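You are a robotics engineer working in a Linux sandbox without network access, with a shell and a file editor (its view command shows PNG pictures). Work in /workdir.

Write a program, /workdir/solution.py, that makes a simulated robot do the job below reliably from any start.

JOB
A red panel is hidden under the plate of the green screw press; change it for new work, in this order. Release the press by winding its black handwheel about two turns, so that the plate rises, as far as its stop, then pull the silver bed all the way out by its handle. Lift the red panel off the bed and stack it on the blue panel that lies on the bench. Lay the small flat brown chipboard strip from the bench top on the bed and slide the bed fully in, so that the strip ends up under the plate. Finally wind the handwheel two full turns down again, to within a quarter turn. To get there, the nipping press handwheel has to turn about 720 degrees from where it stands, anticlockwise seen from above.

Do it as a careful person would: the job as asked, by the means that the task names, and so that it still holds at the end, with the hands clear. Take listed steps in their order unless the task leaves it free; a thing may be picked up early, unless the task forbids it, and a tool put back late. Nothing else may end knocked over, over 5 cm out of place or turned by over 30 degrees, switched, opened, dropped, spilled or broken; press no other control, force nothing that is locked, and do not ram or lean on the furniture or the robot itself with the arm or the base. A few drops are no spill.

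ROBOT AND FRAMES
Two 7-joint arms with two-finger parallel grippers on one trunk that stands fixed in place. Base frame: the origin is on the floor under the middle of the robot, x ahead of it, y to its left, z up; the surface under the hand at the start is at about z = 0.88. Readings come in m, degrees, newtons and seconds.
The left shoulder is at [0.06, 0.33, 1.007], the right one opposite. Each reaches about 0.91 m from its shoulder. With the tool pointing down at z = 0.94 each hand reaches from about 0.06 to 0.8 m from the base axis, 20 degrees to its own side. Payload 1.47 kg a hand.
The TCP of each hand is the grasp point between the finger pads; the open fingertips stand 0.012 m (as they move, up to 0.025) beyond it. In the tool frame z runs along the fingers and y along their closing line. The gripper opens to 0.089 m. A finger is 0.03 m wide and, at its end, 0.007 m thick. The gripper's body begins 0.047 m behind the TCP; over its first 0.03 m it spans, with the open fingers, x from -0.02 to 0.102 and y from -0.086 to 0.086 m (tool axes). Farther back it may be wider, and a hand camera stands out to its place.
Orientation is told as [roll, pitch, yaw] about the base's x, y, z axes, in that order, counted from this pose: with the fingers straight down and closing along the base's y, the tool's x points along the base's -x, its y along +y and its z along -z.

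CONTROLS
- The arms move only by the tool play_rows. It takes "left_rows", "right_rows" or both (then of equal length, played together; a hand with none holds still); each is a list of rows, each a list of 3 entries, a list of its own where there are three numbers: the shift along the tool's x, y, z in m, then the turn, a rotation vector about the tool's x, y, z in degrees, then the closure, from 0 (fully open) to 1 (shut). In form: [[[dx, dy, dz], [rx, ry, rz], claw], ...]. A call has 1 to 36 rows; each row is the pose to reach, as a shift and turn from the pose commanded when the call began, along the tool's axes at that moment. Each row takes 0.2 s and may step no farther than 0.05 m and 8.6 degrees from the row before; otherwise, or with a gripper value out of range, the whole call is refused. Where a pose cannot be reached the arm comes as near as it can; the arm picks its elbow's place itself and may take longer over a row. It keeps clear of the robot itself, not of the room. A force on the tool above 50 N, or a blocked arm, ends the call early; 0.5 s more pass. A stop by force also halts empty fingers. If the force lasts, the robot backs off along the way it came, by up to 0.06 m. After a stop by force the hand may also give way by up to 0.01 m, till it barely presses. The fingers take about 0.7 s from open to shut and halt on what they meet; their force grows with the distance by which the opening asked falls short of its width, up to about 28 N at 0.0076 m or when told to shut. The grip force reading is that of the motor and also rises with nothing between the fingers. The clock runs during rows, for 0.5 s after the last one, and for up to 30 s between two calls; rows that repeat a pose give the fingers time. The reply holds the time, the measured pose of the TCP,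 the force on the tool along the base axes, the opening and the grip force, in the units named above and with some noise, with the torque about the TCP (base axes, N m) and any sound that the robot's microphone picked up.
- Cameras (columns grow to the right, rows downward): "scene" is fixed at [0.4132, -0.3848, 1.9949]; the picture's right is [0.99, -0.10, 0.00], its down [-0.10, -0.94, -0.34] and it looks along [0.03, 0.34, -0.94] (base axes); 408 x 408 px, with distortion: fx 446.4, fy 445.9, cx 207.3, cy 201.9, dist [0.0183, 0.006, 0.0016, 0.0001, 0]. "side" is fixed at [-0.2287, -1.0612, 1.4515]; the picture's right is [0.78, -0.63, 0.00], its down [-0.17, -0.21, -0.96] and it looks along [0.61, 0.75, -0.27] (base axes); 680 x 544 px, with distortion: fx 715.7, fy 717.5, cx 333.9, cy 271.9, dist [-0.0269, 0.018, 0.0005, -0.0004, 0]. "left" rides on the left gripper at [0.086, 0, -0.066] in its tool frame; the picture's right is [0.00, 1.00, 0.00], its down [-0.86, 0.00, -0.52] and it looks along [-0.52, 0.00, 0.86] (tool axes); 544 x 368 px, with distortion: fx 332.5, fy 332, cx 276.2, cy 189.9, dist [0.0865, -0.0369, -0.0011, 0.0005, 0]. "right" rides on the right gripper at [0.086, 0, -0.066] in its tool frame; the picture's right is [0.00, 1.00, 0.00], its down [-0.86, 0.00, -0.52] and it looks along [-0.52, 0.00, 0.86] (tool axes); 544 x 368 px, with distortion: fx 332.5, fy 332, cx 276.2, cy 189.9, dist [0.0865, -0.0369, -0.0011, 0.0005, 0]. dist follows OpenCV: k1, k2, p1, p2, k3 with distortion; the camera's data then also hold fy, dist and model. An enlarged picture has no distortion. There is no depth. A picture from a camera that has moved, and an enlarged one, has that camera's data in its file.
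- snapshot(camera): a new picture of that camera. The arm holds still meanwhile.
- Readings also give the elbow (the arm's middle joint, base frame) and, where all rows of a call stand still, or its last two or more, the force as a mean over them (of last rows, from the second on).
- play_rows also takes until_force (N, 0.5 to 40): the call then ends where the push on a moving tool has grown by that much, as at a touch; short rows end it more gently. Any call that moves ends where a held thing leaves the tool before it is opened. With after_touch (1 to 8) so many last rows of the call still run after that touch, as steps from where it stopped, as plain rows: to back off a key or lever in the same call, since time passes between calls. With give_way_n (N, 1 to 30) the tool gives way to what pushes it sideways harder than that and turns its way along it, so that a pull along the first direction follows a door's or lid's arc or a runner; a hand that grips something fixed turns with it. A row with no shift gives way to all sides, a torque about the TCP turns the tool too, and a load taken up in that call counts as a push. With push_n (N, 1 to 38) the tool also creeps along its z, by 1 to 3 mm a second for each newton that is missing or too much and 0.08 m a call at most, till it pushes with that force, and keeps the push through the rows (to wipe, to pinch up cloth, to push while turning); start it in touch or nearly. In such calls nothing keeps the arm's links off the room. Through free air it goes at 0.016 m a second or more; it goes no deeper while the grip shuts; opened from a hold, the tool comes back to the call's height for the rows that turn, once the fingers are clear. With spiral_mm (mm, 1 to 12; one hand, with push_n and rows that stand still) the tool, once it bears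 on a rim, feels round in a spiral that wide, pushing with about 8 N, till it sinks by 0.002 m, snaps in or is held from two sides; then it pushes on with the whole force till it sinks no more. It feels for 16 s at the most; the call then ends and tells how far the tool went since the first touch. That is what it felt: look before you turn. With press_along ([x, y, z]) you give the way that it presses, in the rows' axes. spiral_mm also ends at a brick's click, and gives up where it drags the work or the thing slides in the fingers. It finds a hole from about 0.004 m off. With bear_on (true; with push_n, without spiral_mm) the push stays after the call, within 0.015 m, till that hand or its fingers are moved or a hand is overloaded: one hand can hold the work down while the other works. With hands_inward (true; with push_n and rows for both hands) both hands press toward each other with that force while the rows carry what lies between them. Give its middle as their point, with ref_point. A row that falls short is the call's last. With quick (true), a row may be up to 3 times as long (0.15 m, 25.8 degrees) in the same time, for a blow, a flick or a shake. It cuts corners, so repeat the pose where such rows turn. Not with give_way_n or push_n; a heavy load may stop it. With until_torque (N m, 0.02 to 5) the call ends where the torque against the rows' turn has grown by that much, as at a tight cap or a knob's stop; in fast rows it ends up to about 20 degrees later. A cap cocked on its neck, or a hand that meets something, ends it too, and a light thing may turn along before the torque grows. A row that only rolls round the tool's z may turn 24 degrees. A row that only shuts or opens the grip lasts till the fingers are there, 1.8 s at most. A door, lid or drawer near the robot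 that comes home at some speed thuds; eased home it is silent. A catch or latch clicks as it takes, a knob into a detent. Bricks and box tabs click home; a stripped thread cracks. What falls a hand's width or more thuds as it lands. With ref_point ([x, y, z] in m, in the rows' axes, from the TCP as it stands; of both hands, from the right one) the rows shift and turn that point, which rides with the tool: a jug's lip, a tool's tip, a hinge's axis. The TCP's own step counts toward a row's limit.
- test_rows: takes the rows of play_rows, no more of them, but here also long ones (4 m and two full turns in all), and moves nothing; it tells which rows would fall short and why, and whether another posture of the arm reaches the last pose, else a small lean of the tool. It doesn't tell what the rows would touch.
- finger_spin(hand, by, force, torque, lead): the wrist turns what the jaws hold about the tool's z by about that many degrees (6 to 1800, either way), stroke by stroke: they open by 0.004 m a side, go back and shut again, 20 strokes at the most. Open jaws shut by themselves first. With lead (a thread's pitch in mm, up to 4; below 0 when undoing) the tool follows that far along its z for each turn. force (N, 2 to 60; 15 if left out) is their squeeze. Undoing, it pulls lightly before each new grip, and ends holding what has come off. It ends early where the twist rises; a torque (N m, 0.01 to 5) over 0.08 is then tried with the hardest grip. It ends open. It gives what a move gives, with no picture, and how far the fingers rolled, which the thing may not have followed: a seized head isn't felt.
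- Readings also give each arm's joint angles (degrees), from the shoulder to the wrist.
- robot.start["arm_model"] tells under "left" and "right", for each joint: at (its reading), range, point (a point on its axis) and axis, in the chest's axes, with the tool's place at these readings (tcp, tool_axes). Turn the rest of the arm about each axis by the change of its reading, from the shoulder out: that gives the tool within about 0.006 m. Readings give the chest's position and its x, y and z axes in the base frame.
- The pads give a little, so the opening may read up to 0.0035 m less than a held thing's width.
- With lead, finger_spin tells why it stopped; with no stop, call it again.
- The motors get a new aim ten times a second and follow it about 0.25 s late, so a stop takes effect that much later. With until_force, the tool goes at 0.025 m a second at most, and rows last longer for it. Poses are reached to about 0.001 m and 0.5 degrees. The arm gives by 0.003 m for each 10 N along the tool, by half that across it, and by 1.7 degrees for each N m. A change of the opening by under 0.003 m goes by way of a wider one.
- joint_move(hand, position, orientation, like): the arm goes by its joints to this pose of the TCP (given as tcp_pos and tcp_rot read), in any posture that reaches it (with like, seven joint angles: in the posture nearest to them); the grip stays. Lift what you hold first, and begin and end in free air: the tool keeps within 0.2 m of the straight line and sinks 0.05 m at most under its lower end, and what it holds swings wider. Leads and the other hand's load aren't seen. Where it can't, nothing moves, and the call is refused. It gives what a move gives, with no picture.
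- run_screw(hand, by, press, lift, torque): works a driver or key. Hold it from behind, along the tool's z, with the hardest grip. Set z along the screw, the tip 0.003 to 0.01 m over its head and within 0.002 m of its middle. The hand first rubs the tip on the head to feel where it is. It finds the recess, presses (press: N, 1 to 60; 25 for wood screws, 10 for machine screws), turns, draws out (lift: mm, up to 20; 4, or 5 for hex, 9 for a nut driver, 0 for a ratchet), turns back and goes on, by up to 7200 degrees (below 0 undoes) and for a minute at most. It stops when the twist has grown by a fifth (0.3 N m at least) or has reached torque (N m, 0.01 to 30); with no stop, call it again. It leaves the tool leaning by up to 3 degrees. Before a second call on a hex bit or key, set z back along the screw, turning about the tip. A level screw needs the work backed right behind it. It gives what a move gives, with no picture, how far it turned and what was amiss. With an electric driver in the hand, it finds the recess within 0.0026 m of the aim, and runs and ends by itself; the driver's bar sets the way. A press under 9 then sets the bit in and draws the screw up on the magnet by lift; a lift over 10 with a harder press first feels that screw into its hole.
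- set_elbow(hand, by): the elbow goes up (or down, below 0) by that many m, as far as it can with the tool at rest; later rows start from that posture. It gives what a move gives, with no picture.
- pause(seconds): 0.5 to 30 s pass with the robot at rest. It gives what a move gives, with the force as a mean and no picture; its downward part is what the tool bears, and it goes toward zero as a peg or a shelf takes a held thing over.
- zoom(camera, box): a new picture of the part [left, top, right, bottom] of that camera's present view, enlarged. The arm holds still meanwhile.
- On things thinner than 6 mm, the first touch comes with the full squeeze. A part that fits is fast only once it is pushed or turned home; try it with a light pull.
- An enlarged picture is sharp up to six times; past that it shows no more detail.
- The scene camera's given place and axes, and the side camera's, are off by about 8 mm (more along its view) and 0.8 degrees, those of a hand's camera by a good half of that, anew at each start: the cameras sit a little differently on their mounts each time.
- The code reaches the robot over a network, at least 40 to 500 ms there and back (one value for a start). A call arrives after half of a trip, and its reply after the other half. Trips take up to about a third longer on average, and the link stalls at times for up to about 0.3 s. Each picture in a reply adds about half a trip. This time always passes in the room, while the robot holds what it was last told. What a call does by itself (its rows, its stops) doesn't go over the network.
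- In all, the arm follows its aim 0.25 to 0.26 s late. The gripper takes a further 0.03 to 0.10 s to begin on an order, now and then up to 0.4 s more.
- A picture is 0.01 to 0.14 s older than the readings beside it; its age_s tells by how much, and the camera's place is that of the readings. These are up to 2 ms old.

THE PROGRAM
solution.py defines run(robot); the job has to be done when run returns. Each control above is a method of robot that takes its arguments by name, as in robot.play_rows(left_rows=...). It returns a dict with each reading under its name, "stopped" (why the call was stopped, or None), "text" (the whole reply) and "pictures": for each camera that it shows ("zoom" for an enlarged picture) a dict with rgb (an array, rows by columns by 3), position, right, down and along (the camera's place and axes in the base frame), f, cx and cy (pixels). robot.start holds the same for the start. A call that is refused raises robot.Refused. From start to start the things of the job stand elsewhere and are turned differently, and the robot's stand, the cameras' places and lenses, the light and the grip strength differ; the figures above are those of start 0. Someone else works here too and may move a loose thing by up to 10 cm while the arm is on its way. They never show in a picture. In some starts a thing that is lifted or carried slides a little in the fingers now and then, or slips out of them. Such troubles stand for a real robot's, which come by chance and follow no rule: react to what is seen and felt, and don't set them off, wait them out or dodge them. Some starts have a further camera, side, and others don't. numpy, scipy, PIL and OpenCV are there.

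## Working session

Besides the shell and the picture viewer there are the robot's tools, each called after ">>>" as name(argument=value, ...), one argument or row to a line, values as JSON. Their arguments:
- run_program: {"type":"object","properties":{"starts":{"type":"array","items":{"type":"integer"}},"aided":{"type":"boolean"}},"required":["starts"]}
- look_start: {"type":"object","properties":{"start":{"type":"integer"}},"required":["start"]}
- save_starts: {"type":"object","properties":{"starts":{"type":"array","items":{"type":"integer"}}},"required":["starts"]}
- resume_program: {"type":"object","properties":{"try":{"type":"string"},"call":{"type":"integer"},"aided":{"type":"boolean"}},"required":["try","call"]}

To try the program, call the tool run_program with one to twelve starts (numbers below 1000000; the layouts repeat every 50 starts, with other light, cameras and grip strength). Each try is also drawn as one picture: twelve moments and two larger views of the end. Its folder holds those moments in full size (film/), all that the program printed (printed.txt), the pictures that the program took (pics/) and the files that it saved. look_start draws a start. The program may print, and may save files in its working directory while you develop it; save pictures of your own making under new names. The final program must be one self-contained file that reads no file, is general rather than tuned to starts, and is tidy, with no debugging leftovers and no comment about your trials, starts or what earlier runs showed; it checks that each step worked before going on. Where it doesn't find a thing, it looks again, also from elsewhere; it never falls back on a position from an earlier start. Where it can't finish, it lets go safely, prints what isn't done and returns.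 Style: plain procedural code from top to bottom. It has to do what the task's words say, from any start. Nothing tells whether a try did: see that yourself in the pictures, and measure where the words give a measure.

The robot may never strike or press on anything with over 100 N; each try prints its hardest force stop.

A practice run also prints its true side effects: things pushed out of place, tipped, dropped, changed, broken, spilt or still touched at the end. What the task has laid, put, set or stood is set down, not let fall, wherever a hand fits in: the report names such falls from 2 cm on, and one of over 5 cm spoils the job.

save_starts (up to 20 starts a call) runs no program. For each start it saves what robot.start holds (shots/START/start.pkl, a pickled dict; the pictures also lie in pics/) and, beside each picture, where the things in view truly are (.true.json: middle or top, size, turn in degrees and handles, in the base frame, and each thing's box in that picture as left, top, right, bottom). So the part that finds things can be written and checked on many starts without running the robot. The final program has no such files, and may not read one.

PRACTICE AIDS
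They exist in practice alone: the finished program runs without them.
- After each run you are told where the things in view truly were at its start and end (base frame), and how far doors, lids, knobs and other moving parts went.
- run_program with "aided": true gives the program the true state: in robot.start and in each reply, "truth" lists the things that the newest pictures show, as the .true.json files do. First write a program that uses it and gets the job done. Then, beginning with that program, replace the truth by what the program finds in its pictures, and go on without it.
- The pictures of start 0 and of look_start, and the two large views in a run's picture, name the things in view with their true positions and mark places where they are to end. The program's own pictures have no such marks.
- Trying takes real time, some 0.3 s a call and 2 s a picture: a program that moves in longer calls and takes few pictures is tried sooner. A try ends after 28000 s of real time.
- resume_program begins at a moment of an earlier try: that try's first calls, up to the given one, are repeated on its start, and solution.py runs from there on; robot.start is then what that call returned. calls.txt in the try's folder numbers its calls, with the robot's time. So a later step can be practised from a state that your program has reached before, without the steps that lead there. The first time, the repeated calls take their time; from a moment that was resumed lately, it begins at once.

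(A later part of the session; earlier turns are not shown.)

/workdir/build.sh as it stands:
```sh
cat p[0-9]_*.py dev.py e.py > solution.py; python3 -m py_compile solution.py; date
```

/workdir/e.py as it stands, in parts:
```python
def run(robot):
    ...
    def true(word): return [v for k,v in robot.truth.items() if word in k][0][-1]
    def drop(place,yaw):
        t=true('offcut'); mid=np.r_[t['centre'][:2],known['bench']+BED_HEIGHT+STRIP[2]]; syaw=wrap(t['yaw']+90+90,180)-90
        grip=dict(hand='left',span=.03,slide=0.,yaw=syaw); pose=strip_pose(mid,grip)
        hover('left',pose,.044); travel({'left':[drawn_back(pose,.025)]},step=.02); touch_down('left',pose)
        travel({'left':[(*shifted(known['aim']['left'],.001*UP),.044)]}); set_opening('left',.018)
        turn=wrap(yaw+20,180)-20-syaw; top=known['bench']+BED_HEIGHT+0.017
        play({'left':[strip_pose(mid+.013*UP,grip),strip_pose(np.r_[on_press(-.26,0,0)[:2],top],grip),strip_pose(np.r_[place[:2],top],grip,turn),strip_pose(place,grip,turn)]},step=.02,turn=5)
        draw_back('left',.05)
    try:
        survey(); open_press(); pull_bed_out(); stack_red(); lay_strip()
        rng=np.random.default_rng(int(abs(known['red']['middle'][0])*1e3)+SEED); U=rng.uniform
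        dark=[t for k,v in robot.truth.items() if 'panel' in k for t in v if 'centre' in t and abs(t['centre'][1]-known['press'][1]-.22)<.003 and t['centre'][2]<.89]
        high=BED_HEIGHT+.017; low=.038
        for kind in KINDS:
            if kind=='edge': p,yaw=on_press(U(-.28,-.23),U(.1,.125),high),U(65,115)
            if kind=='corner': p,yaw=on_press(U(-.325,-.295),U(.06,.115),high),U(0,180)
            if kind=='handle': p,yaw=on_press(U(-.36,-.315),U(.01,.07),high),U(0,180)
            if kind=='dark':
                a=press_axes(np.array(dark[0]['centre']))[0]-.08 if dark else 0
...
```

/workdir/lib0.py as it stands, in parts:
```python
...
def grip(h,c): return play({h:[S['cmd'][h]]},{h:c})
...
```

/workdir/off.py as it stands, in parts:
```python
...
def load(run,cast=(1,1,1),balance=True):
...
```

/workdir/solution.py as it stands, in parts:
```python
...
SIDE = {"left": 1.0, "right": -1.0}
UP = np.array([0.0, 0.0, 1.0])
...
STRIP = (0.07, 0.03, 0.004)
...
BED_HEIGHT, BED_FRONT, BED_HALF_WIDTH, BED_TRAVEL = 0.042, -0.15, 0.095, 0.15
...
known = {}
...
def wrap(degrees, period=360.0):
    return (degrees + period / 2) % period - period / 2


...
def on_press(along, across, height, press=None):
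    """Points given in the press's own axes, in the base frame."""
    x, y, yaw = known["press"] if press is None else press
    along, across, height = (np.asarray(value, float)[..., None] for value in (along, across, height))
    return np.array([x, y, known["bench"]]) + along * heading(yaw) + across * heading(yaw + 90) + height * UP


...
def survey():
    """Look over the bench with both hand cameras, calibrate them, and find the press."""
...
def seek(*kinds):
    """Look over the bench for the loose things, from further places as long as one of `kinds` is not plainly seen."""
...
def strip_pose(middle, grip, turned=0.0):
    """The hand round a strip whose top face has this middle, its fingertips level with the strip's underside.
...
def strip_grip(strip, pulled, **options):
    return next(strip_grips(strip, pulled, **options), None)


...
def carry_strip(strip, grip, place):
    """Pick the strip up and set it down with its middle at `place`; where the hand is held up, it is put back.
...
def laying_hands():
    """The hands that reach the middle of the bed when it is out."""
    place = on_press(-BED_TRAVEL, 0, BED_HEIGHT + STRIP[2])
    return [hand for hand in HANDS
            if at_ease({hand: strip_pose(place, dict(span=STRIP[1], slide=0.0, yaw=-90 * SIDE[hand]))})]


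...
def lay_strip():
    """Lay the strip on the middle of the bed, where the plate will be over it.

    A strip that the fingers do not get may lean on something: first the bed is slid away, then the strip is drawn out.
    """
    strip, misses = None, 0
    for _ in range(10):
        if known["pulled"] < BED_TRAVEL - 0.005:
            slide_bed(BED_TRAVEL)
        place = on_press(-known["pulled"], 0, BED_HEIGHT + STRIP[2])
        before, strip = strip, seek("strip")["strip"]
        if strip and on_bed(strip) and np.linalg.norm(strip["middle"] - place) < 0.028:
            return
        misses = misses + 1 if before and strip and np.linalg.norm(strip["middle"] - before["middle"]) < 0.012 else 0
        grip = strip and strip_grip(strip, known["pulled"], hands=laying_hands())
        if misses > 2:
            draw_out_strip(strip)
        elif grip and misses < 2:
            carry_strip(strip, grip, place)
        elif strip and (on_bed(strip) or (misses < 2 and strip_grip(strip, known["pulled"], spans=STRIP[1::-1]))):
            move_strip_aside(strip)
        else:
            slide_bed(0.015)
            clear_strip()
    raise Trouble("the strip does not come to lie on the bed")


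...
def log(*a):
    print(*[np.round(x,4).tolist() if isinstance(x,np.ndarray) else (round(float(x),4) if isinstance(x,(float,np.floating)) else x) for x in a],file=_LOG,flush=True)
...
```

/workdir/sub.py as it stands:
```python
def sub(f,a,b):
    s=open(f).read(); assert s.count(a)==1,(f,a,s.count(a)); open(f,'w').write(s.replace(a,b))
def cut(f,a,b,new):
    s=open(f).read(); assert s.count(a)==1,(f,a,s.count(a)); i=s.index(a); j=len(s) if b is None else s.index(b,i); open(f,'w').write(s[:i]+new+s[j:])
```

>>> run_program(
  starts=[29,20,22,4,7],
  aided=true,
)

```text
start 29: the program crashed; ended at 432 s after 187 calls; force stops 1, the hardest at 50 N; side effects: none; picture: runs/031_start29/film.png
truly, at the start (base frame, m): nipping press handwheel middle [0.733, -0.03, 1.146], turned to 719.6 degrees (shut 0.0, open 1080.0); nipping press bed middle [0.707, -0.03, 0.917], slid to 0.0 (shut 0.0, open 0.15); paper-faced lid panel middle [0.352, -0.28, 0.885], turned 77.0 degrees; chipboard offcut middle [0.297, 0.347, 0.882], turned 133.0 degrees
truly, at the end (base frame, m): nipping press handwheel middle [0.733, -0.03, 1.146], turned to 0.0 degrees (shut 0.0, open 1080.0); nipping press bed middle [0.557, -0.03, 0.917], slid to 0.1499 (shut 0.0, open 0.15); paper-faced lid panel middle [0.354, -0.281, 0.895], turned -104.0 degrees; paper-faced lid panel middle [0.352, -0.28, 0.885], turned 77.0 degrees; chipboard offcut middle [0.616, -0.032, 0.925], turned -179.0 degrees; nipping press bed plate top [0.595, -0.03, 0.922], turned -90.0 degrees; nipping press platen middle [0.745, -0.03, 0.973], slid to 0.0 (shut 0.0, open 0.027); paper-faced lid panel middle [0.574, 0.19, 0.885], turned 0.0 degrees; starch paste tub middle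 [0.81, -0.27, 0.895], turned -90.0 degrees; panels drawer middle [0.384, 0.067, 0.749], slid to 0.0 (shut 0.0, open 0.34); brush pot middle [0.87, 0.2, 0.929], turned -90.0 degrees; foil press switch middle [0.683, 0.335, 1.108], turned to -8.0 degrees (shut -8.0, open 8.0); paste brush middle [0.68, -0.385, 0.888], turned 0.0 degrees; sanding block middle [0.62, -0.47, 0.895], turned 0.0 degrees; foil press lever middle [0.78, 0.283, 1.26], turned to -0.0 degrees (shut 0.0, open 60.0); hot foil head middle [0.745, 0.374, 1.008], slid to -0.0 (shut 0.0, open 0.04)
truly, parts that move: nipping press handwheel turns from 0 (shut) to 1080 (open) degrees: 719.6 at the start, -0 to 719.6 on the way, 0 at the end; nipping press bed slides from 0 (shut) to 150 (open) mm: 0 at the start, 0 to 150 on the way, 149.9 at the end; foil press switch turns from -8 (shut) to 8 (open) degrees: -8 at the start, -8 to -8 on the way, -8 at the end; foil press dial turns from -60 (shut) to 60 (open) degrees: -60 at the start, -60 to -60 on the way, -60 at the end; foil press lever turns from 0 (shut) to 60 (open) degrees: -0 at the start, -0 to -0 on the way, -0 at the end; hot foil head slides from 0 (shut) to 40 (open) mm: -0 at the start, -0 to -0 on the way, -0 at the end; foil press bed slides from 0 (shut) to 150 (open) mm: 0 at the start, 0 to 0 on the way, 0 at the end; nipping press platen slides from 0 (shut) to 27 (open) mm: 18 at the start, 0 to 18 on the way, 0 at the end
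edge [-0.144, -0.001, 0.045] yaw -90 tilt 0 -> OK 4 calls [-0.144, -0.001, 0.045]
dark [-0.135, -0.001, 0.045] yaw -90 tilt 0 -> OK 4 calls [-0.135, -0.001, 0.045]
corner [-0.129, -0.001, 0.045] yaw -89 tilt 0 -> OK 4 calls [-0.129, -0.001, 0.045]
Traceback (most recent call last):
  File "solution.py", line 1556, in run
    log('=== DROP',kind,press_axes(p),yaw); drop(p,yaw); seek(); t=true('offcut'); n=robot.n
                                            ~~~~^^^^^^^
  File "solution.py", line 1534, in drop
    hover('left',pose,.044); travel({'left':[drawn_back(pose,.025)]},step=.02); touch_down('left',pose)
                             ~~~~~~^^^^^^^^^^^^^^^^^^^^^^^^^^^^^^^^^^^^^^^^^^^
  File "solution.py", line 189, in travel
    raise Trouble("a hand did not get through: " + ended)
<run_path>.Trouble: a hand did not get through: stopped in row 2 (left hand): the force on the tool passed its limit at 50 N (the readings are from after the stop); the commanded pose is now the measured one

start 20: the program crashed; ended at 519 s after 223 calls; force stops 1, the hardest at 50 N; side effects: press screw is still touched; picture: runs/031_start20/film.png
truly, at the start (base frame, m): nipping press handwheel middle [0.733, 0.02, 1.146], turned to 719.6 degrees (shut 0.0, open 1080.0); nipping press bed middle [0.707, 0.02, 0.917], slid to 0.0 (shut 0.0, open 0.15); paper-faced lid panel middle [0.386, 0.051, 0.885], turned -161.0 degrees; chipboard offcut middle [0.334, 0.214, 0.882], turned 162.0 degrees
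truly, at the end (base frame, m): nipping press handwheel middle [0.733, 0.02, 1.146], turned to 0.3 degrees (shut 0.0, open 1080.0); nipping press bed middle [0.557, 0.02, 0.917], slid to 0.15 (shut 0.0, open 0.15); paper-faced lid panel middle [0.385, 0.051, 0.895], turned 18.0 degrees; paper-faced lid panel middle [0.386, 0.051, 0.885], turned -161.0 degrees; chipboard offcut middle [0.616, 0.02, 0.925], turned -178.0 degrees; nipping press bed plate top [0.595, 0.02, 0.922], turned -90.0 degrees; nipping press platen middle [0.745, 0.02, 0.973], slid to 0.0 (shut 0.0, open 0.027); paper-faced lid panel middle [0.561, 0.24, 0.885], turned 0.0 degrees; starch paste tub middle [0.81, -0.22, 0.895], turned -90.0 degrees; panels drawer middle [0.384, 0.117, 0.749], slid to 0.0 (shut 0.0, open 0.34); brush pot middle [0.87, 0.25, 0.929], turned -90.0 degrees; foil press switch middle [0.683, 0.385, 1.108], turned to -8.0 degrees (shut -8.0, open 8.0); paste brush middle [0.68, -0.335, 0.888], turned 0.0 degrees; sanding block middle [0.62, -0.42, 0.895], turned 0.0 degrees; foil press lever middle [0.78, 0.333, 1.26], turned to -0.0 degrees (shut 0.0, open 60.0); hot foil head middle [0.745, 0.424, 1.008], slid to -0.0 (shut 0.0, open 0.04)
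truly, parts that move: nipping press handwheel turns from 0 (shut) to 1080 (open) degrees: 719.6 at the start, -0 to 719.6 on the way, 0.3 at the end; nipping press bed slides from 0 (shut) to 150 (open) mm: 0 at the start, 0 to 150 on the way, 150 at the end; foil press switch turns from -8 (shut) to 8 (open) degrees: -8 at the start, -8 to -8 on the way, -8 at the end; foil press dial turns from -60 (shut) to 60 (open) degrees: -60 at the start, -60 to -60 on the way, -60 at the end; foil press lever turns from 0 (shut) to 60 (open) degrees: -0 at the start, -0 to -0 on the way, -0 at the end; hot foil head slides from 0 (shut) to 40 (open) mm: -0 at the start, -0 to -0 on the way, -0 at the end; foil press bed slides from 0 (shut) to 150 (open) mm: 0 at the start, 0 to 0 on the way, 0 at the end; nipping press platen slides from 0 (shut) to 27 (open) mm: 18 at the start, 0 to 18 on the way, 0 at the end
edge [-0.141, -0.001, 0.044] yaw -90 tilt 0 -> OK 4 calls [-0.141, -0.001, 0.044]
dark [-0.135, -0.001, 0.044] yaw -88 tilt 0 -> OK 4 calls [-0.135, -0.001, 0.044]
stack [-0.128, -0.0, 0.044] yaw -88 tilt 0 -> OK 4 calls [-0.128, -0.0, 0.044]
Traceback (most recent call last):
  File "solution.py", line 1556, in run
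    log('=== DROP',kind,press_axes(p),yaw); drop(p,yaw); seek(); t=true('offcut'); n=robot.n
                                            ~~~~^^^^^^^
  File "solution.py", line 1534, in drop
    hover('left',pose,.044); travel({'left':[drawn_back(pose,.025)]},step=.02); touch_down('left',pose)
    ~~~~~^^^^^^^^^^^^^^^^^^
  File "solution.py", line 1245, in hover
    travel({hand: [(*before, width), over], other: [rest_pose(other)] * 2}, step=0.035, turn=7)
    ~~~~~~^^^^^^^^^^^^^^^^^^^^^^^^^^^^^^^^^^^^^^^^^^^^^^^^^^^^^^^^^^^^^^^^^^^^^^^^^^^^^^^^^^^^^
  File "solution.py", line 189, in travel
    raise Trouble("a hand did not get through: " + ended)
<run_path>.Trouble: a hand did not get through: stopped in row 15 (left hand): the force on the tool passed its limit at 50 N (the readings are from after the stop); the commanded pose is now the measured one

start 22: the program crashed; ended at 549 s after 226 calls; force stops 1, the hardest at 50 N; side effects: none; picture: runs/031_start22/film.png
truly, at the start (base frame, m): nipping press handwheel middle [0.733, -0.03, 1.146], turned to 719.6 degrees (shut 0.0, open 1080.0); nipping press bed middle [0.707, -0.03, 0.917], slid to 0.0 (shut 0.0, open 0.15); paper-faced lid panel middle [0.745, -0.03, 0.927], turned -90.0 degrees; paper-faced lid panel middle [0.495, -0.194, 0.885], turned 154.0 degrees; chipboard offcut middle [0.36, 0.053, 0.882], turned -180.0 degrees
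truly, at the end (base frame, m): nipping press handwheel middle [0.733, -0.03, 1.146], turned to 0.0 degrees (shut 0.0, open 1080.0); nipping press bed middle [0.557, -0.03, 0.917], slid to 0.15 (shut 0.0, open 0.15); paper-faced lid panel middle [0.496, -0.193, 0.895], turned 154.0 degrees; paper-faced lid panel middle [0.495, -0.194, 0.885], turned 154.0 degrees; chipboard offcut middle [0.617, -0.03, 0.925], turned 180.0 degrees; nipping press bed plate top [0.595, -0.03, 0.922], turned -90.0 degrees; nipping press platen middle [0.745, -0.03, 0.973], slid to 0.0 (shut 0.0, open 0.027); paper-faced lid panel middle [0.572, 0.19, 0.885], turned 0.0 degrees; starch paste tub middle [0.81, -0.27, 0.895], turned -90.0 degrees; panels drawer middle [0.384, 0.067, 0.749], slid to 0.0 (shut 0.0, open 0.34); brush pot middle [0.87, 0.2, 0.929], turned -90.0 degrees; foil press switch middle [0.683, 0.335, 1.108], turned to -8.0 degrees (shut -8.0, open 8.0); paste brush middle [0.68, -0.385, 0.888], turned 0.0 degrees; sanding block middle [0.62, -0.47, 0.895], turned 0.0 degrees; foil press lever middle [0.78, 0.283, 1.26], turned to -0.0 degrees (shut 0.0, open 60.0); hot foil head middle [0.745, 0.374, 1.008], slid to -0.0 (shut 0.0, open 0.04)
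truly, parts that move: nipping press handwheel turns from 0 (shut) to 1080 (open) degrees: 719.6 at the start, -0 to 719.6 on the way, 0 at the end; nipping press bed slides from 0 (shut) to 150 (open) mm: 0 at the start, 0 to 150 on the way, 150 at the end; foil press switch turns from -8 (shut) to 8 (open) degrees: -8 at the start, -8 to -8 on the way, -8 at the end; foil press dial turns from -60 (shut) to 60 (open) degrees: -60 at the start, -60 to -60 on the way, -60 at the end; foil press lever turns from 0 (shut) to 60 (open) degrees: -0 at the start, -0 to -0 on the way, -0 at the end; hot foil head slides from 0 (shut) to 40 (open) mm: -0 at the start, -0 to -0 on the way, -0 at the end; foil press bed slides from 0 (shut) to 150 (open) mm: 0 at the start, 0 to 0 on the way, 0 at the end; nipping press platen slides from 0 (shut) to 27 (open) mm: 18 at the start, 0 to 18 on the way, 0 at the end
edge [-0.142, -0.001, 0.045] yaw -90 tilt 0 -> OK 4 calls [-0.142, -0.001, 0.045]
dark [-0.135, -0.001, 0.045] yaw -90 tilt 0 -> OK 4 calls [-0.135, -0.001, 0.045]
corner [-0.128, -0.001, 0.045] yaw -90 tilt 0 -> OK 4 calls [-0.128, -0.001, 0.045]
Traceback (most recent call last):
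  File "solution.py", line 1556, in run
    log('=== DROP',kind,press_axes(p),yaw); drop(p,yaw); seek(); t=true('offcut'); n=robot.n
                                            ~~~~^^^^^^^
  File "solution.py", line 1534, in drop
    hover('left',pose,.044); travel({'left':[drawn_back(pose,.025)]},step=.02); touch_down('left',pose)
    ~~~~~^^^^^^^^^^^^^^^^^^
  File "solution.py", line 1245, in hover
    travel({hand: [(*before, width), over], other: [rest_pose(other)] * 2}, step=0.035, turn=7)
    ~~~~~~^^^^^^^^^^^^^^^^^^^^^^^^^^^^^^^^^^^^^^^^^^^^^^^^^^^^^^^^^^^^^^^^^^^^^^^^^^^^^^^^^^^^^
  File "solution.py", line 189, in travel
    raise Trouble("a hand did not get through: " + ended)
<run_path>.Trouble: a hand did not get through: stopped in row 15 (left hand): the force on the tool passed its limit at 50 N (the readings are from after the stop); the commanded pose is now the measured one

start 4: the program crashed; ended at 535 s after 208 calls; force stops 1, the hardest at 50 N; side effects: press screw is still touched; picture: runs/031_start4/film.png
truly, at the start (base frame, m): nipping press handwheel middle [0.733, 0.07, 1.146], turned to 719.6 degrees (shut 0.0, open 1080.0); nipping press bed middle [0.707, 0.07, 0.917], slid to 0.0 (shut 0.0, open 0.15); paper-faced lid panel middle [0.745, 0.07, 0.927], turned -90.0 degrees; paper-faced lid panel middle [0.367, -0.096, 0.885], turned 49.0 degrees; chipboard offcut middle [0.317, 0.244, 0.882], turned 7.0 degrees
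truly, at the end (base frame, m): nipping press handwheel middle [0.733, 0.07, 1.146], turned to 0.1 degrees (shut 0.0, open 1080.0); nipping press bed middle [0.557, 0.07, 0.917], slid to 0.1499 (shut 0.0, open 0.15); paper-faced lid panel middle [0.368, -0.095, 0.895], turned -132.0 degrees; paper-faced lid panel middle [0.367, -0.096, 0.885], turned 49.0 degrees; chipboard offcut middle [0.618, 0.07, 0.925], turned 1.0 degrees; nipping press bed plate top [0.595, 0.07, 0.922], turned -90.0 degrees; nipping press platen middle [0.745, 0.07, 0.973], slid to 0.0 (shut 0.0, open 0.027); paper-faced lid panel middle [0.584, 0.29, 0.885], turned 0.0 degrees; starch paste tub middle [0.81, -0.17, 0.895], turned -90.0 degrees; panels drawer middle [0.384, 0.167, 0.749], slid to 0.0 (shut 0.0, open 0.34); brush pot middle [0.87, 0.3, 0.929], turned -90.0 degrees; foil press switch middle [0.683, 0.435, 1.108], turned to -8.0 degrees (shut -8.0, open 8.0); sanding block middle [0.62, -0.37, 0.895], turned 0.0 degrees; paste brush middle [0.68, -0.285, 0.888], turned 0.0 degrees; empty tape core middle [0.595, -0.48, 0.889], turned -90.0 degrees; foil press lever middle [0.78, 0.383, 1.26], turned to -0.0 degrees (shut 0.0, open 60.0)
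truly, parts that move: nipping press handwheel turns from 0 (shut) to 1080 (open) degrees: 719.6 at the start, -0 to 719.6 on the way, 0.1 at the end; nipping press bed slides from 0 (shut) to 150 (open) mm: 0 at the start, 0 to 150 on the way, 149.9 at the end; foil press switch turns from -8 (shut) to 8 (open) degrees: -8 at the start, -8 to -8 on the way, -8 at the end; foil press dial turns from -60 (shut) to 60 (open) degrees: -60 at the start, -60 to -60 on the way, -60 at the end; foil press lever turns from 0 (shut) to 60 (open) degrees: -0 at the start, -0 to -0 on the way, -0 at the end; hot foil head slides from 0 (shut) to 40 (open) mm: -0 at the start, -0 to -0 on the way, -0 at the end; nipping press platen slides from 0 (shut) to 27 (open) mm: 18 at the start, 0 to 18 on the way, 0 at the end; panels drawer slides from 0 (shut) to 340 (open) mm: 0 at the start, 0 to 0 on the way, 0 at the end
edge [-0.14, -0.0, 0.045] yaw -89 tilt 0 -> OK 4 calls [-0.14, -0.0, 0.045]
dark [-0.134, -0.0, 0.045] yaw -89 tilt 0 -> OK 4 calls [-0.134, -0.0, 0.045]
stack [-0.127, -0.0, 0.045] yaw -89 tilt 0 -> OK 4 calls [-0.127, -0.0, 0.045]
Traceback (most recent call last):
  File "solution.py", line 1556, in run
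    log('=== DROP',kind,press_axes(p),yaw); drop(p,yaw); seek(); t=true('offcut'); n=robot.n
                                            ~~~~^^^^^^^
  File "solution.py", line 1534, in drop
    hover('left',pose,.044); travel({'left':[drawn_back(pose,.025)]},step=.02); touch_down('left',pose)
                             ~~~~~~^^^^^^^^^^^^^^^^^^^^^^^^^^^^^^^^^^^^^^^^^^^
  File "solution.py", line 189, in travel
    raise Trouble("a hand did not get through: " + ended)
<run_path>.Trouble: a hand did not get through: stopped in row 2 (left hand): the force on the tool passed its limit at 50 N (the readings are from after the stop); the commanded pose is now the measured one

start 7: the program crashed; ended at 451 s after 194 calls; force stops 1, the hardest at 50 N; side effects: none; picture: runs/031_start7/film.png
truly, at the start (base frame, m): nipping press handwheel middle [0.783, -0.03, 1.146], turned to 719.6 degrees (shut 0.0, open 1080.0); nipping press bed middle [0.757, -0.03, 0.917], slid to 0.0 (shut 0.0, open 0.15); paper-faced lid panel middle [0.795, -0.03, 0.927], turned -90.0 degrees; paper-faced lid panel middle [0.412, -0.04, 0.885], turned 89.0 degrees; chipboard offcut middle [0.404, 0.135, 0.882], turned -25.0 degrees
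truly, at the end (base frame, m): nipping press handwheel middle [0.783, -0.03, 1.146], turned to 0.5 degrees (shut 0.0, open 1080.0); nipping press bed middle [0.607, -0.03, 0.917], slid to 0.15 (shut 0.0, open 0.15); paper-faced lid panel middle [0.413, -0.039, 0.895], turned -91.0 degrees; paper-faced lid panel middle [0.412, -0.04, 0.885], turned 89.0 degrees; chipboard offcut middle [0.664, -0.029, 0.925], turned 1.0 degrees; nipping press bed plate top [0.645, -0.03, 0.922], turned -90.0 degrees; nipping press platen middle [0.795, -0.03, 0.973], slid to 0.0 (shut 0.0, open 0.027); paper-faced lid panel middle [0.753, 0.19, 0.885], turned 0.0 degrees; starch paste tub middle [0.86, -0.27, 0.895], turned -90.0 degrees; panels drawer middle [0.434, 0.067, 0.749], slid to 0.0 (shut 0.0, open 0.34); brush pot middle [0.92, 0.2, 0.929], turned -90.0 degrees; foil press switch middle [0.733, 0.335, 1.108], turned to -8.0 degrees (shut -8.0, open 8.0); paste brush middle [0.73, -0.385, 0.888], turned 0.0 degrees; foil press lever middle [0.83, 0.283, 1.26], turned to -0.0 degrees (shut 0.0, open 60.0); hot foil head middle [0.795, 0.374, 1.008], slid to -0.0 (shut 0.0, open 0.04); foil press bed middle [0.757, 0.38, 0.917], slid to 0.0 (shut 0.0, open 0.15)
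truly, parts that move: nipping press handwheel turns from 0 (shut) to 1080 (open) degrees: 719.6 at the start, -0 to 719.6 on the way, 0.5 at the end; nipping press bed slides from 0 (shut) to 150 (open) mm: 0 at the start, 0 to 150 on the way, 150 at the end; foil press switch turns from -8 (shut) to 8 (open) degrees: -8 at the start, -8 to -8 on the way, -8 at the end; foil press dial turns from -60 (shut) to 60 (open) degrees: -60 at the start, -60 to -60 on the way, -60 at the end; foil press lever turns from 0 (shut) to 60 (open) degrees: -0 at the start, -0 to -0 on the way, -0 at the end; hot foil head slides from 0 (shut) to 40 (open) mm: -0 at the start, -0 to -0 on the way, -0 at the end; panels drawer slides from 0 (shut) to 340 (open) mm: 0 at the start, 0 to 0 on the way, 0 at the end; nipping press platen slides from 0 (shut) to 27 (open) mm: 18 at the start, 0 to 18 on the way, 0 at the end
edge [-0.14, 0.001, 0.045] yaw -89 tilt 0 -> OK 4 calls [-0.14, 0.001, 0.045]
stack [-0.134, 0.001, 0.045] yaw -89 tilt 0 -> OK 4 calls [-0.134, 0.001, 0.045]
corner [-0.131, 0.001, 0.045] yaw -89 tilt 0 -> OK 4 calls [-0.131, 0.001, 0.045]
Traceback (most recent call last):
  File "solution.py", line 1556, in run
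    log('=== DROP',kind,press_axes(p),yaw); drop(p,yaw); seek(); t=true('offcut'); n=robot.n
                                            ~~~~^^^^^^^
  File "solution.py", line 1534, in drop
    hover('left',pose,.044); travel({'left':[drawn_back(pose,.025)]},step=.02); touch_down('left',pose)
    ~~~~~^^^^^^^^^^^^^^^^^^
  File "solution.py", line 1245, in hover
    travel({hand: [(*before, width), over], other: [rest_pose(other)] * 2}, step=0.035, turn=7)
    ~~~~~~^^^^^^^^^^^^^^^^^^^^^^^^^^^^^^^^^^^^^^^^^^^^^^^^^^^^^^^^^^^^^^^^^^^^^^^^^^^^^^^^^^^^^
  File "solution.py", line 189, in travel
    raise Trouble("a hand did not get through: " + ended)
<run_path>.Trouble: a hand did not get through: stopped in row 15 (left hand): the force on the tool passed its limit at 50 N (the readings are from after the stop); the commanded pose is now the measured one
```

```bash
cd /workdir; grep -n -B22 -A16 -m1 "=== DROP" runs/031_start29/log.txt | cut -c1-215
```

```text
150-115 t=None lay_strip>carry_strip>hover>look snapshot {'camera': 'left'}
151-  ## find_again 0.3s -> {middle=[0.2972,0.3472,0.884] yaw=41.951 slope=(0.000,0.000) clear=0.955 share=1.000}
152-116 t=247.3 lay_strip>carry_strip   | l n=5 p=[0.298,0.347,0.9302] F=[0.5,-0.3,-0.5] w=0.0448 g=0.1 q=[1,-48,-4,161,-3,66,41]
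153-117 t=248.5 carry_strip>touch_down  {'until_force': 5} | l n=3 p=[0.2978,0.3468,0.9151] F=[0.2,0.3,0.4] w=0.0448 g=0.0 q=[1,-47,-5,163,-4,63,41]
154-118 t=251.1 carry_strip>touch_down  {'until_force': 3} | l n=11 p=[0.2981,0.3465,0.9037] F=[-0.7,0.1,-0.3] w=0.0448 g=0.0 q=[1,-46,-5,165,-4,61,41]
155-    > stopped in row 10 (left hand): the force on the tool changed by as much as was asked; the commanded pose now lies on the row's line, as far along as the tool got
156-  ## touch_down 0.0s -> -0.001
157-119 t=251.9 lay_strip>carry_strip   | l n=1 p=[0.2982,0.3467,0.9049] F=[0.5,0.5,-0.1] w=0.0448 g=0.1 q=[1,-46,-5,165,-4,61,41]
158-120 t=253.9 lay_strip>carry_strip>set_opening   | l n=1 p=[0.2984,0.3468,0.9053] F=[-0.04,0.01,1.29] w=0.0301 g=27.8 q=[1,-46,-5,164,-4,61,41]
159-121 t=255.4 lay_strip>carry_strip   | l n=4 p=[0.2974,0.3464,0.9303] F=[0.1,-0.2,0.4] w=0.0301 g=28.5 q=[1,-48,-5,161,-4,66,41]
160-122 t=263.0 lay_strip>carry_strip   | l n=35 p=[0.5926,-0.0307,0.9592] F=[-1.5,0.1,0.3] w=0.0301 g=27.4 q=[19,32,22,78,-17,66,134]
161-123 t=264.0 carry_strip>touch_down  {'until_force': 5} | l n=1 p=[0.5932,-0.0312,0.9557] F=[-0.2,-0.4,-0.9] w=0.0301 g=27.8 q=[19,32,22,78,-17,66,134]
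162-124 t=265.9 carry_strip>touch_down  {'until_force': 3} | l n=11 p=[0.5923,-0.0313,0.9497] F=[0.9,0.2,0.0] w=0.0301 g=28.0 q=[19,32,22,79,-17,65,134]
163-    > stopped in row 7 (left hand): the force on the tool changed by as much as was asked; the commanded pose now lies on the row's line, as far along as the tool got
164-  ## touch_down 0.0s -> 0.003
165-125 t=267.9 carry_strip>draw_back   | l n=7 p=[0.5851,-0.0321,1.0003] F=[-0.4,-0.2,0.0] w=0.0441 g=0.0 q=[20,30,22,74,-16,72,133]
166-126 t=270.9 seek   | l n=11 p=[0.4442,0.2096,1.2102] F=[-0.4,0.5,-0.2] w=0.0885 g=0.2 q=[10,-27,8,109,-3,76,18] | r n=11 p=[0.4442,-0.21,1.2101] F=[0.3,-0.2,0.5] w=0.0884 g=0.0 q=[-2,-28,16,109,2,76,13]
167-127 t=272.0 lay_strip>seek>settle pause {'seconds': 0.5}
168-128 t=None lay_strip>seek>look snapshot {'camera': 'left'}
169-    TRUE chipboard offcut [0.595, -0.032, 0.925] 180.0 0
170-129 t=None lay_strip>seek>look snapshot {'camera': 'right'}
171-  ## seek 10.6s -> {blue=None red={middle=[0.3531,-0.2814,0.9] yaw=76.037 slope=(0.000,0.000) clear=1.000 share=0.828} strip={middle=[0.5946,-0.0328,0.926] yaw=-89.999 slope=(0.000,0.000) clear=1.000 share=1.000
172:=== DROP edge [-0.2406, 0.1013, 0.059] 101.8974
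173-130 t=287.4 drop>hover   | l n=16 p=[0.5819,-0.032,1.0359] F=[0.3,0.9,0.3] w=0.0435 g=0.0 q=[25,29,15,68,-12,78,-49] | r n=16 p=[0.4207,-0.2998,1.2204] F=[-0.7,-0.4,-0.5] w=0.0884 g=0.0 q=[-3,-36,5,115,2,76,1]
174-131 t=288.5 drop>hover>settle pause {'seconds': 0.5}
175-132 t=None drop>hover>look snapshot {'camera': 'left'}
176-133 t=290.1 drop   | l n=4 p=[0.589,-0.0322,0.9717] F=[0.3,-0.1,0.1] w=0.0435 g=0.1 q=[24,30,15,76,-12,68,-48]
177-134 t=291.5 drop>touch_down  {'until_force': 5} | l n=4 p=[0.592,-0.0325,0.9567] F=[0.1,-0.7,-0.2] w=0.0435 g=0.0 q=[24,31,15,77,-13,66,-48]
178-135 t=293.7 drop>touch_down  {'until_force': 3} | l n=11 p=[0.592,-0.0326,0.949] F=[-0.5,-0.6,0.3] w=0.0438 g=0.1 q=[24,31,15,78,-13,65,-47]
179-    > stopped in row 8 (left hand): the force on the tool changed by as much as was asked; the commanded pose now lies on the row's line, as far along as the tool got
180-  ## touch_down 0.0s -> 0.002
181-136 t=294.5 drop   | l n=1 p=[0.5919,-0.0325,0.9502] F=[-0.4,0.0,-0.2] w=0.0437 g=0.0 q=[24,31,15,78,-13,65,-47]
182-137 t=296.2 drop>set_opening   | l n=1 p=[0.5919,-0.0326,0.9504] F=[-0.14,0.05,0.76] w=0.0181 g=0.2 q=[24,31,15,78,-13,65,-47]
183-138 t=299.6 drop   | l n=14 p=[0.5033,0.0703,0.9581] F=[0.4,0.0,-0.6] w=0.0177 g=0.1 q=[16,9,14,107,-2,63,-45]
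184-139 t=301.6 drop>draw_back   | l n=7 p=[0.5039,0.0707,1.0102] F=[-0.1,0.2,0.2] w=0.0497 g=0.1 q=[16,7,14,101,-1,71,-46]
185-140 t=304.3 seek   | l n=10 p=[0.4432,0.2096,1.2096] F=[-0.3,0.5,0.2] w=0.0889 g=0.0 q=[3,-28,12,110,0,76,15] | r n=10 p=[0.4442,-0.2097,1.2103] F=[0.3,0.6,0.0] w=0.0884 g=0.1 q=[-2,-28,16,109,2,76,13]
186-141 t=305.3 seek>settle pause {'seconds': 0.5}
187-142 t=None seek>look snapshot {'camera': 'left'}
188-    TRUE chipboard offcut [0.601, -0.032, 0.925] 180.0 0
```

```bash
cd /workdir; python3 - <<'E'
from sub import *
cut('e_drop.py','    def drop(place,yaw):','    try:\n        survey()','''    def drop(place,yaw):
        strip=seek('strip')['strip']; grip=strip_grip(strip,known['pulled'],hands=laying_hands())
        def route(strip,grip,_):
            G['touch_down']=lambda *a:0
            turn=wrap(yaw+20*SIDE[grip['hand']],180)-20*SIDE[grip['hand']]-grip['yaw']
            top=known['bench']+BED_HEIGHT+0.017
            return [strip_pose(strip['middle']+.013*UP,grip),strip_pose(np.r_[on_press(-.26,0,0)[:2],top],grip),strip_pose(np.r_[place[:2],top],grip,turn),strip_pose(place,grip,turn)]
        G['strip_route']=route
        try: carry_strip(strip,grip,place)
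        finally: G['strip_route']=real_route; G['touch_down']=real_touch
''')
E
cat > build_drop.sh <<'E'
cp e_drop.py e.py; sh build.sh
python3 - <<'F'
from sub import *
sub('solution.py','place = on_press(-known["pulled"], 0, BED_HEIGHT + STRIP[2])','place = on_press(-0.21, 0, BED_HEIGHT + STRIP[2])')
F
E
sh build_drop.sh; python3 - <<'E'
from off import *
for run in('031_start29','031_start20','031_start4','031_start7'):
    d=pickle.load(open(f'runs/{run}/log.pkl','rb')); known.update(d['known']); known['pulled']=.15
    print(run,[strip_grip(dict(middle=on_press(a,0,.046),yaw=90,size=STRIP,slope=(0,0)),.15,hands=laying_hands()) for a in(-.21,-.185)])
E
```

```text
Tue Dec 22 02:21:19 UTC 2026
031_start29 [{'hand': 'right', 'span': 0.03, 'slide': 0.0, 'yaw': 90.0}, {'hand': 'right', 'span': 0.03, 'slide': 0.0, 'yaw': 90.0}]
031_start20 [{'hand': 'left', 'span': 0.03, 'slide': 0.0, 'yaw': -90.0}, {'hand': 'left', 'span': 0.03, 'slide': 0.0, 'yaw': -90.0}]
031_start4 [{'hand': 'left', 'span': 0.03, 'slide': 0.0, 'yaw': -90.0}, {'hand': 'left', 'span': 0.03, 'slide': 0.0, 'yaw': -90.0}]
031_start7 [{'hand': 'right', 'span': 0.03, 'slide': 0.0, 'yaw': 90.0}, {'hand': 'right', 'span': 0.03, 'slide': 0.0, 'yaw': 90.0}]
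```

```bash
cd /workdir; sed -i "s/grip=strip_grip(strip,known\['pulled'\],hands=laying_hands())/grip=strip_grip(strip,known['pulled'],hands=['left'])/" e_drop.py; sh build_drop.sh; grep -n "hands=\['left'\]" solution.py | cut -c1-120
```

```text
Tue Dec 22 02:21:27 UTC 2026
1532:        strip=seek('strip')['strip']; grip=strip_grip(strip,known['pulled'],hands=['left'])
```

>>> run_program(
  starts=[29,20,4,7],
  aided=true,
)

```text
start 29: the program ran to its end; ended at 1372 s after 658 calls; force stops 0; side effects: none; picture: runs/032_start29/film.png
truly, at the start (base frame, m): nipping press handwheel middle [0.733, -0.03, 1.146], turned to 719.6 degrees (shut 0.0, open 1080.0); nipping press bed middle [0.707, -0.03, 0.917], slid to 0.0 (shut 0.0, open 0.15); paper-faced lid panel middle [0.352, -0.28, 0.885], turned 77.0 degrees; chipboard offcut middle [0.297, 0.347, 0.882], turned 133.0 degrees
truly, at the end (base frame, m): nipping press handwheel middle [0.733, -0.03, 1.146], turned to 0.0 degrees (shut 0.0, open 1080.0); nipping press bed middle [0.557, -0.03, 0.917], slid to 0.15 (shut 0.0, open 0.15); paper-faced lid panel middle [0.354, -0.281, 0.895], turned -104.0 degrees; paper-faced lid panel middle [0.352, -0.28, 0.885], turned 77.0 degrees; chipboard offcut middle [0.469, 0.17, 0.887], turned -161.0 degrees; nipping press bed plate top [0.595, -0.03, 0.922], turned -90.0 degrees; foil press switch middle [0.683, 0.335, 1.108], turned to -8.0 degrees (shut -8.0, open 8.0); foil press dial middle [0.678, 0.412, 1.108], turned to -60.0 degrees (shut -60.0, open 60.0); foil press lever middle [0.78, 0.283, 1.26], turned to -0.0 degrees (shut 0.0, open 60.0); paper-faced lid panel middle [0.571, 0.187, 0.885], turned 2.0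 degrees; hot foil head middle [0.745, 0.374, 1.008], slid to -0.0 (shut 0.0, open 0.04); sanding block middle [0.62, -0.47, 0.895], turned 0.0 degrees; foil press bed middle [0.707, 0.38, 0.917], slid to 0.0 (shut 0.0, open 0.15); paste brush middle [0.68, -0.385, 0.888], turned 0.0 degrees
truly, parts that move: nipping press handwheel turns from 0 (shut) to 1080 (open) degrees: 719.6 at the start, -0 to 719.6 on the way, 0 at the end; nipping press bed slides from 0 (shut) to 150 (open) mm: 0 at the start, 0 to 150 on the way, 150 at the end; foil press switch turns from -8 (shut) to 8 (open) degrees: -8 at the start, -8 to -8 on the way, -8 at the end; foil press dial turns from -60 (shut) to 60 (open) degrees: -60 at the start, -60 to -60 on the way, -60 at the end; foil press lever turns from 0 (shut) to 60 (open) degrees: -0 at the start, -0 to -0 on the way, -0 at the end; hot foil head slides from 0 (shut) to 40 (open) mm: -0 at the start, -0 to -0 on the way, -0 at the end; foil press bed slides from 0 (shut) to 150 (open) mm: 0 at the start, 0 to 0 on the way, 0 at the end; nipping press platen slides from 0 (shut) to 27 (open) mm: 18 at the start, 0 to 18 on the way, 0 at the end
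edge [-0.245, 0.117, 0.026] yaw -90 tilt 42 -> OK 81 calls [-0.209, 0.0, 0.046]
dark [-0.25, 0.245, 0.013] yaw 17 tilt 0 -> OK 21 calls [-0.21, 0.003, 0.046]
corner [-0.326, 0.11, 0.003] yaw 40 tilt 0 -> OK 36 calls [-0.215, 0.013, 0.046]
dark [-0.268, 0.119, 0.003] yaw -7 tilt 0 -> TROUBLE 171 the strip does not come to lie on the bed
dark [-0.268, 0.119, 0.003] yaw -7 tilt 0 -> TROUBLE 308 the strip does not come to lie on the bed

start 20: the program ran to its end; ended at 1068 s after 477 calls; force stops 0; side effects: none; picture: runs/032_start20/film.png
truly, at the start (base frame, m): nipping press handwheel middle [0.733, 0.02, 1.146], turned to 719.6 degrees (shut 0.0, open 1080.0); nipping press bed middle [0.707, 0.02, 0.917], slid to 0.0 (shut 0.0, open 0.15); paper-faced lid panel middle [0.386, 0.051, 0.885], turned -161.0 degrees; chipboard offcut middle [0.334, 0.214, 0.882], turned 162.0 degrees
truly, at the end (base frame, m): nipping press handwheel middle [0.733, 0.02, 1.146], turned to -0.0 degrees (shut 0.0, open 1080.0); nipping press bed middle [0.692, 0.02, 0.917], slid to 0.0148 (shut 0.0, open 0.15); paper-faced lid panel middle [0.388, 0.051, 0.895], turned 19.0 degrees; paper-faced lid panel middle [0.387, 0.051, 0.885], turned -161.0 degrees; chipboard offcut middle [0.351, -0.008, 0.902], turned -67.0 degrees; nipping press bed plate top [0.73, 0.02, 0.922], turned -90.0 degrees; foil press switch middle [0.683, 0.385, 1.108], turned to -8.0 degrees (shut -8.0, open 8.0); foil press dial middle [0.678, 0.462, 1.108], turned to -60.0 degrees (shut -60.0, open 60.0); foil press lever middle [0.78, 0.333, 1.26], turned to -0.0 degrees (shut 0.0, open 60.0); paper-faced lid panel middle [0.563, 0.241, 0.885], turned -1.0 degrees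; sanding block middle [0.62, -0.42, 0.895], turned 0.0 degrees; hot foil head middle [0.745, 0.424, 1.008], slid to -0.0 (shut 0.0, open 0.04); paste brush middle [0.68, -0.335, 0.888], turned 0.0 degrees; foil press bed middle [0.707, 0.43, 0.917], slid to 0.0 (shut 0.0, open 0.15); empty tape core middle [0.595, -0.53, 0.889], turned -90.0 degrees
truly, parts that move: nipping press handwheel turns from 0 (shut) to 1080 (open) degrees: 719.6 at the start, -0 to 719.6 on the way, -0 at the end; nipping press bed slides from 0 (shut) to 150 (open) mm: 0 at the start, 0 to 150 on the way, 14.8 at the end; foil press switch turns from -8 (shut) to 8 (open) degrees: -8 at the start, -8 to -8 on the way, -8 at the end; foil press dial turns from -60 (shut) to 60 (open) degrees: -60 at the start, -60 to -60 on the way, -60 at the end; foil press lever turns from 0 (shut) to 60 (open) degrees: -0 at the start, -0 to -0 on the way, -0 at the end; hot foil head slides from 0 (shut) to 40 (open) mm: -0 at the start, -0 to -0 on the way, -0 at the end; foil press bed slides from 0 (shut) to 150 (open) mm: 0 at the start, 0 to 0 on the way, 0 at the end; nipping press platen slides from 0 (shut) to 27 (open) mm: 18 at the start, 0 to 18 on the way, 0 at the end
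edge [-0.263, 0.118, 0.026] yaw 82 tilt 40 -> OK 79 calls [-0.21, -0.002, 0.045]
dark [-0.26, 0.246, 0.012] yaw -38 tilt 0 -> OK 20 calls [-0.209, -0.005, 0.045]
stack [-0.386, -0.028, 0.022] yaw 22 tilt 0 -> TROUBLE 88 the strip is not to be seen
stack [-0.386, -0.028, 0.022] yaw 22 tilt 0 -> TROUBLE 147 the strip is not to be seen

start 4: the program ran to its end; ended at 2561 s after 975 calls; force stops 0; side effects: none; picture: runs/032_start4/film.png
truly, at the start (base frame, m): nipping press handwheel middle [0.733, 0.07, 1.146], turned to 719.6 degrees (shut 0.0, open 1080.0); nipping press bed middle [0.707, 0.07, 0.917], slid to 0.0 (shut 0.0, open 0.15); paper-faced lid panel middle [0.745, 0.07, 0.927], turned -90.0 degrees; paper-faced lid panel middle [0.367, -0.096, 0.885], turned 49.0 degrees; chipboard offcut middle [0.317, 0.244, 0.882], turned 7.0 degrees
truly, at the end (base frame, m): nipping press handwheel middle [0.733, 0.07, 1.146], turned to 0.0 degrees (shut 0.0, open 1080.0); nipping press bed middle [0.557, 0.07, 0.917], slid to 0.15 (shut 0.0, open 0.15); paper-faced lid panel middle [0.37, -0.098, 0.895], turned -131.0 degrees; paper-faced lid panel middle [0.367, -0.095, 0.885], turned 49.0 degrees; chipboard offcut middle [0.31, -0.048, 0.894], turned -142.0 degrees; nipping press bed plate top [0.595, 0.07, 0.922], turned -90.0 degrees; foil press switch middle [0.683, 0.435, 1.108], turned to -8.0 degrees (shut -8.0, open 8.0); foil press dial middle [0.678, 0.512, 1.108], turned to -60.0 degrees (shut -60.0, open 60.0); paper-faced lid panel middle [0.576, 0.292, 0.885], turned -1.0 degrees; foil press lever middle [0.78, 0.383, 1.26], turned to -0.0 degrees (shut 0.0, open 60.0); sanding block middle [0.62, -0.37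, 0.895], turned 0.0 degrees; empty tape core middle [0.595, -0.48, 0.889], turned -90.0 degrees; paste brush middle [0.68, -0.285, 0.888], turned 0.0 degrees; hot foil head middle [0.745, 0.474, 1.008], slid to -0.0 (shut 0.0, open 0.04)
truly, parts that move: nipping press handwheel turns from 0 (shut) to 1080 (open) degrees: 719.6 at the start, -0 to 719.6 on the way, 0 at the end; nipping press bed slides from 0 (shut) to 150 (open) mm: 0 at the start, 0 to 150 on the way, 150 at the end; foil press switch turns from -8 (shut) to 8 (open) degrees: -8 at the start, -8 to -8 on the way, -8 at the end; foil press dial turns from -60 (shut) to 60 (open) degrees: -60 at the start, -60 to -60 on the way, -60 at the end; foil press lever turns from 0 (shut) to 60 (open) degrees: -0 at the start, -0 to -0 on the way, -0 at the end; hot foil head slides from 0 (shut) to 40 (open) mm: -0 at the start, -0 to -0 on the way, -0 at the end; nipping press platen slides from 0 (shut) to 27 (open) mm: 18 at the start, 0 to 18 on the way, 0 at the end; panels drawer slides from 0 (shut) to 340 (open) mm: 0 at the start, 0 to 0 on the way, 0 at the end
edge [-0.233, 0.113, 0.026] yaw -90 tilt 45 -> OK 79 calls [-0.213, -0.002, 0.045]
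dark [-0.258, 0.189, 0.008] yaw 78 tilt 15 -> OK 153 calls [-0.21, -0.002, 0.045]
stack [-0.33, -0.197, 0.022] yaw 21 tilt 0 -> OK 21 calls [-0.212, 0.0, 0.045]
corner [-0.325, 0.077, 0.025] yaw 22 tilt 39 -> OK 80 calls [-0.212, 0.001, 0.045]
dark [-0.266, 0.184, 0.009] yaw 20 tilt 11 -> OK 21 calls [-0.21, 0.003, 0.045]
stack [-0.436, -0.119, 0.014] yaw -52 tilt 19 -> TROUBLE 175 the strip does not come to lie on the bed
stack [-0.436, -0.119, 0.014] yaw -52 tilt 19 -> TROUBLE 357 the strip does not come to lie on the bed

start 7: the program ran to its end; ended at 1491 s after 694 calls; force stops 0; side effects: none; picture: runs/032_start7/film.png
truly, at the start (base frame, m): nipping press handwheel middle [0.783, -0.03, 1.146], turned to 719.6 degrees (shut 0.0, open 1080.0); nipping press bed middle [0.757, -0.03, 0.917], slid to 0.0 (shut 0.0, open 0.15); paper-faced lid panel middle [0.795, -0.03, 0.927], turned -90.0 degrees; paper-faced lid panel middle [0.412, -0.04, 0.885], turned 89.0 degrees; chipboard offcut middle [0.404, 0.135, 0.882], turned -25.0 degrees
truly, at the end (base frame, m): nipping press handwheel middle [0.783, -0.03, 1.146], turned to 0.0 degrees (shut 0.0, open 1080.0); nipping press bed middle [0.607, -0.03, 0.917], slid to 0.15 (shut 0.0, open 0.15); paper-faced lid panel middle [0.388, -0.111, 0.895], turned -92.0 degrees; paper-faced lid panel middle [0.387, -0.112, 0.885], turned 88.0 degrees; chipboard offcut middle [0.586, -0.031, 0.925], turned -180.0 degrees; nipping press bed plate top [0.645, -0.03, 0.922], turned -90.0 degrees; foil press switch middle [0.733, 0.335, 1.108], turned to -8.0 degrees (shut -8.0, open 8.0); foil press dial middle [0.728, 0.412, 1.108], turned to -60.0 degrees (shut -60.0, open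 60.0); foil press lever middle [0.83, 0.283, 1.26], turned to -0.0 degrees (shut 0.0, open 60.0); hot foil head middle [0.795, 0.374, 1.008], slid to -0.0 (shut 0.0, open 0.04); paper-faced lid panel middle [0.753, 0.19, 0.885], turned 0.0 degrees; nipping press platen middle [0.795, -0.03, 0.973], slid to 0.0 (shut 0.0, open 0.027); foil press bed middle [0.757, 0.38, 0.917], slid to 0.0 (shut 0.0, open 0.15); paste brush middle [0.73, -0.385, 0.888], turned 0.0 degrees; sanding block middle [0.67, -0.47, 0.895], turned 0.0 degrees
truly, parts that move: nipping press handwheel turns from 0 (shut) to 1080 (open) degrees: 719.6 at the start, -0 to 719.6 on the way, 0 at the end; nipping press bed slides from 0 (shut) to 150 (open) mm: 0 at the start, 0 to 150 on the way, 150 at the end; foil press switch turns from -8 (shut) to 8 (open) degrees: -8 at the start, -8 to -8 on the way, -8 at the end; foil press dial turns from -60 (shut) to 60 (open) degrees: -60 at the start, -60 to -60 on the way, -60 at the end; foil press lever turns from 0 (shut) to 60 (open) degrees: -0 at the start, -0 to -0 on the way, -0 at the end; hot foil head slides from 0 (shut) to 40 (open) mm: -0 at the start, -0 to -0 on the way, -0 at the end; panels drawer slides from 0 (shut) to 340 (open) mm: 0 at the start, 0 to 0 on the way, 0 at the end; nipping press platen slides from 0 (shut) to 27 (open) mm: 18 at the start, 0 to 18 on the way, 0 at the end
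edge [-0.26, 0.11, 0.028] yaw -90 tilt 50 -> OK 81 calls [-0.21, 0.002, 0.045]
stack [-0.393, -0.003, 0.022] yaw -16 tilt 0 -> OK 99 calls [-0.208, 0.003, 0.045]
corner [-0.323, 0.09, 0.002] yaw 57 tilt 180 -> OK 67 calls [-0.211, -0.0, 0.045]
stack [-0.449, -0.023, 0.022] yaw 53 tilt 180 -> OK 25 calls [-0.211, 0.001, 0.045]
edge [-0.237, 0.121, 0.024] yaw -90 tilt 140 -> OK 77 calls [-0.209, 0.001, 0.045]
handle [-0.333, 0.078, 0.002] yaw 19 tilt 0 -> OK 67 calls [-0.209, -0.0, 0.045]
```

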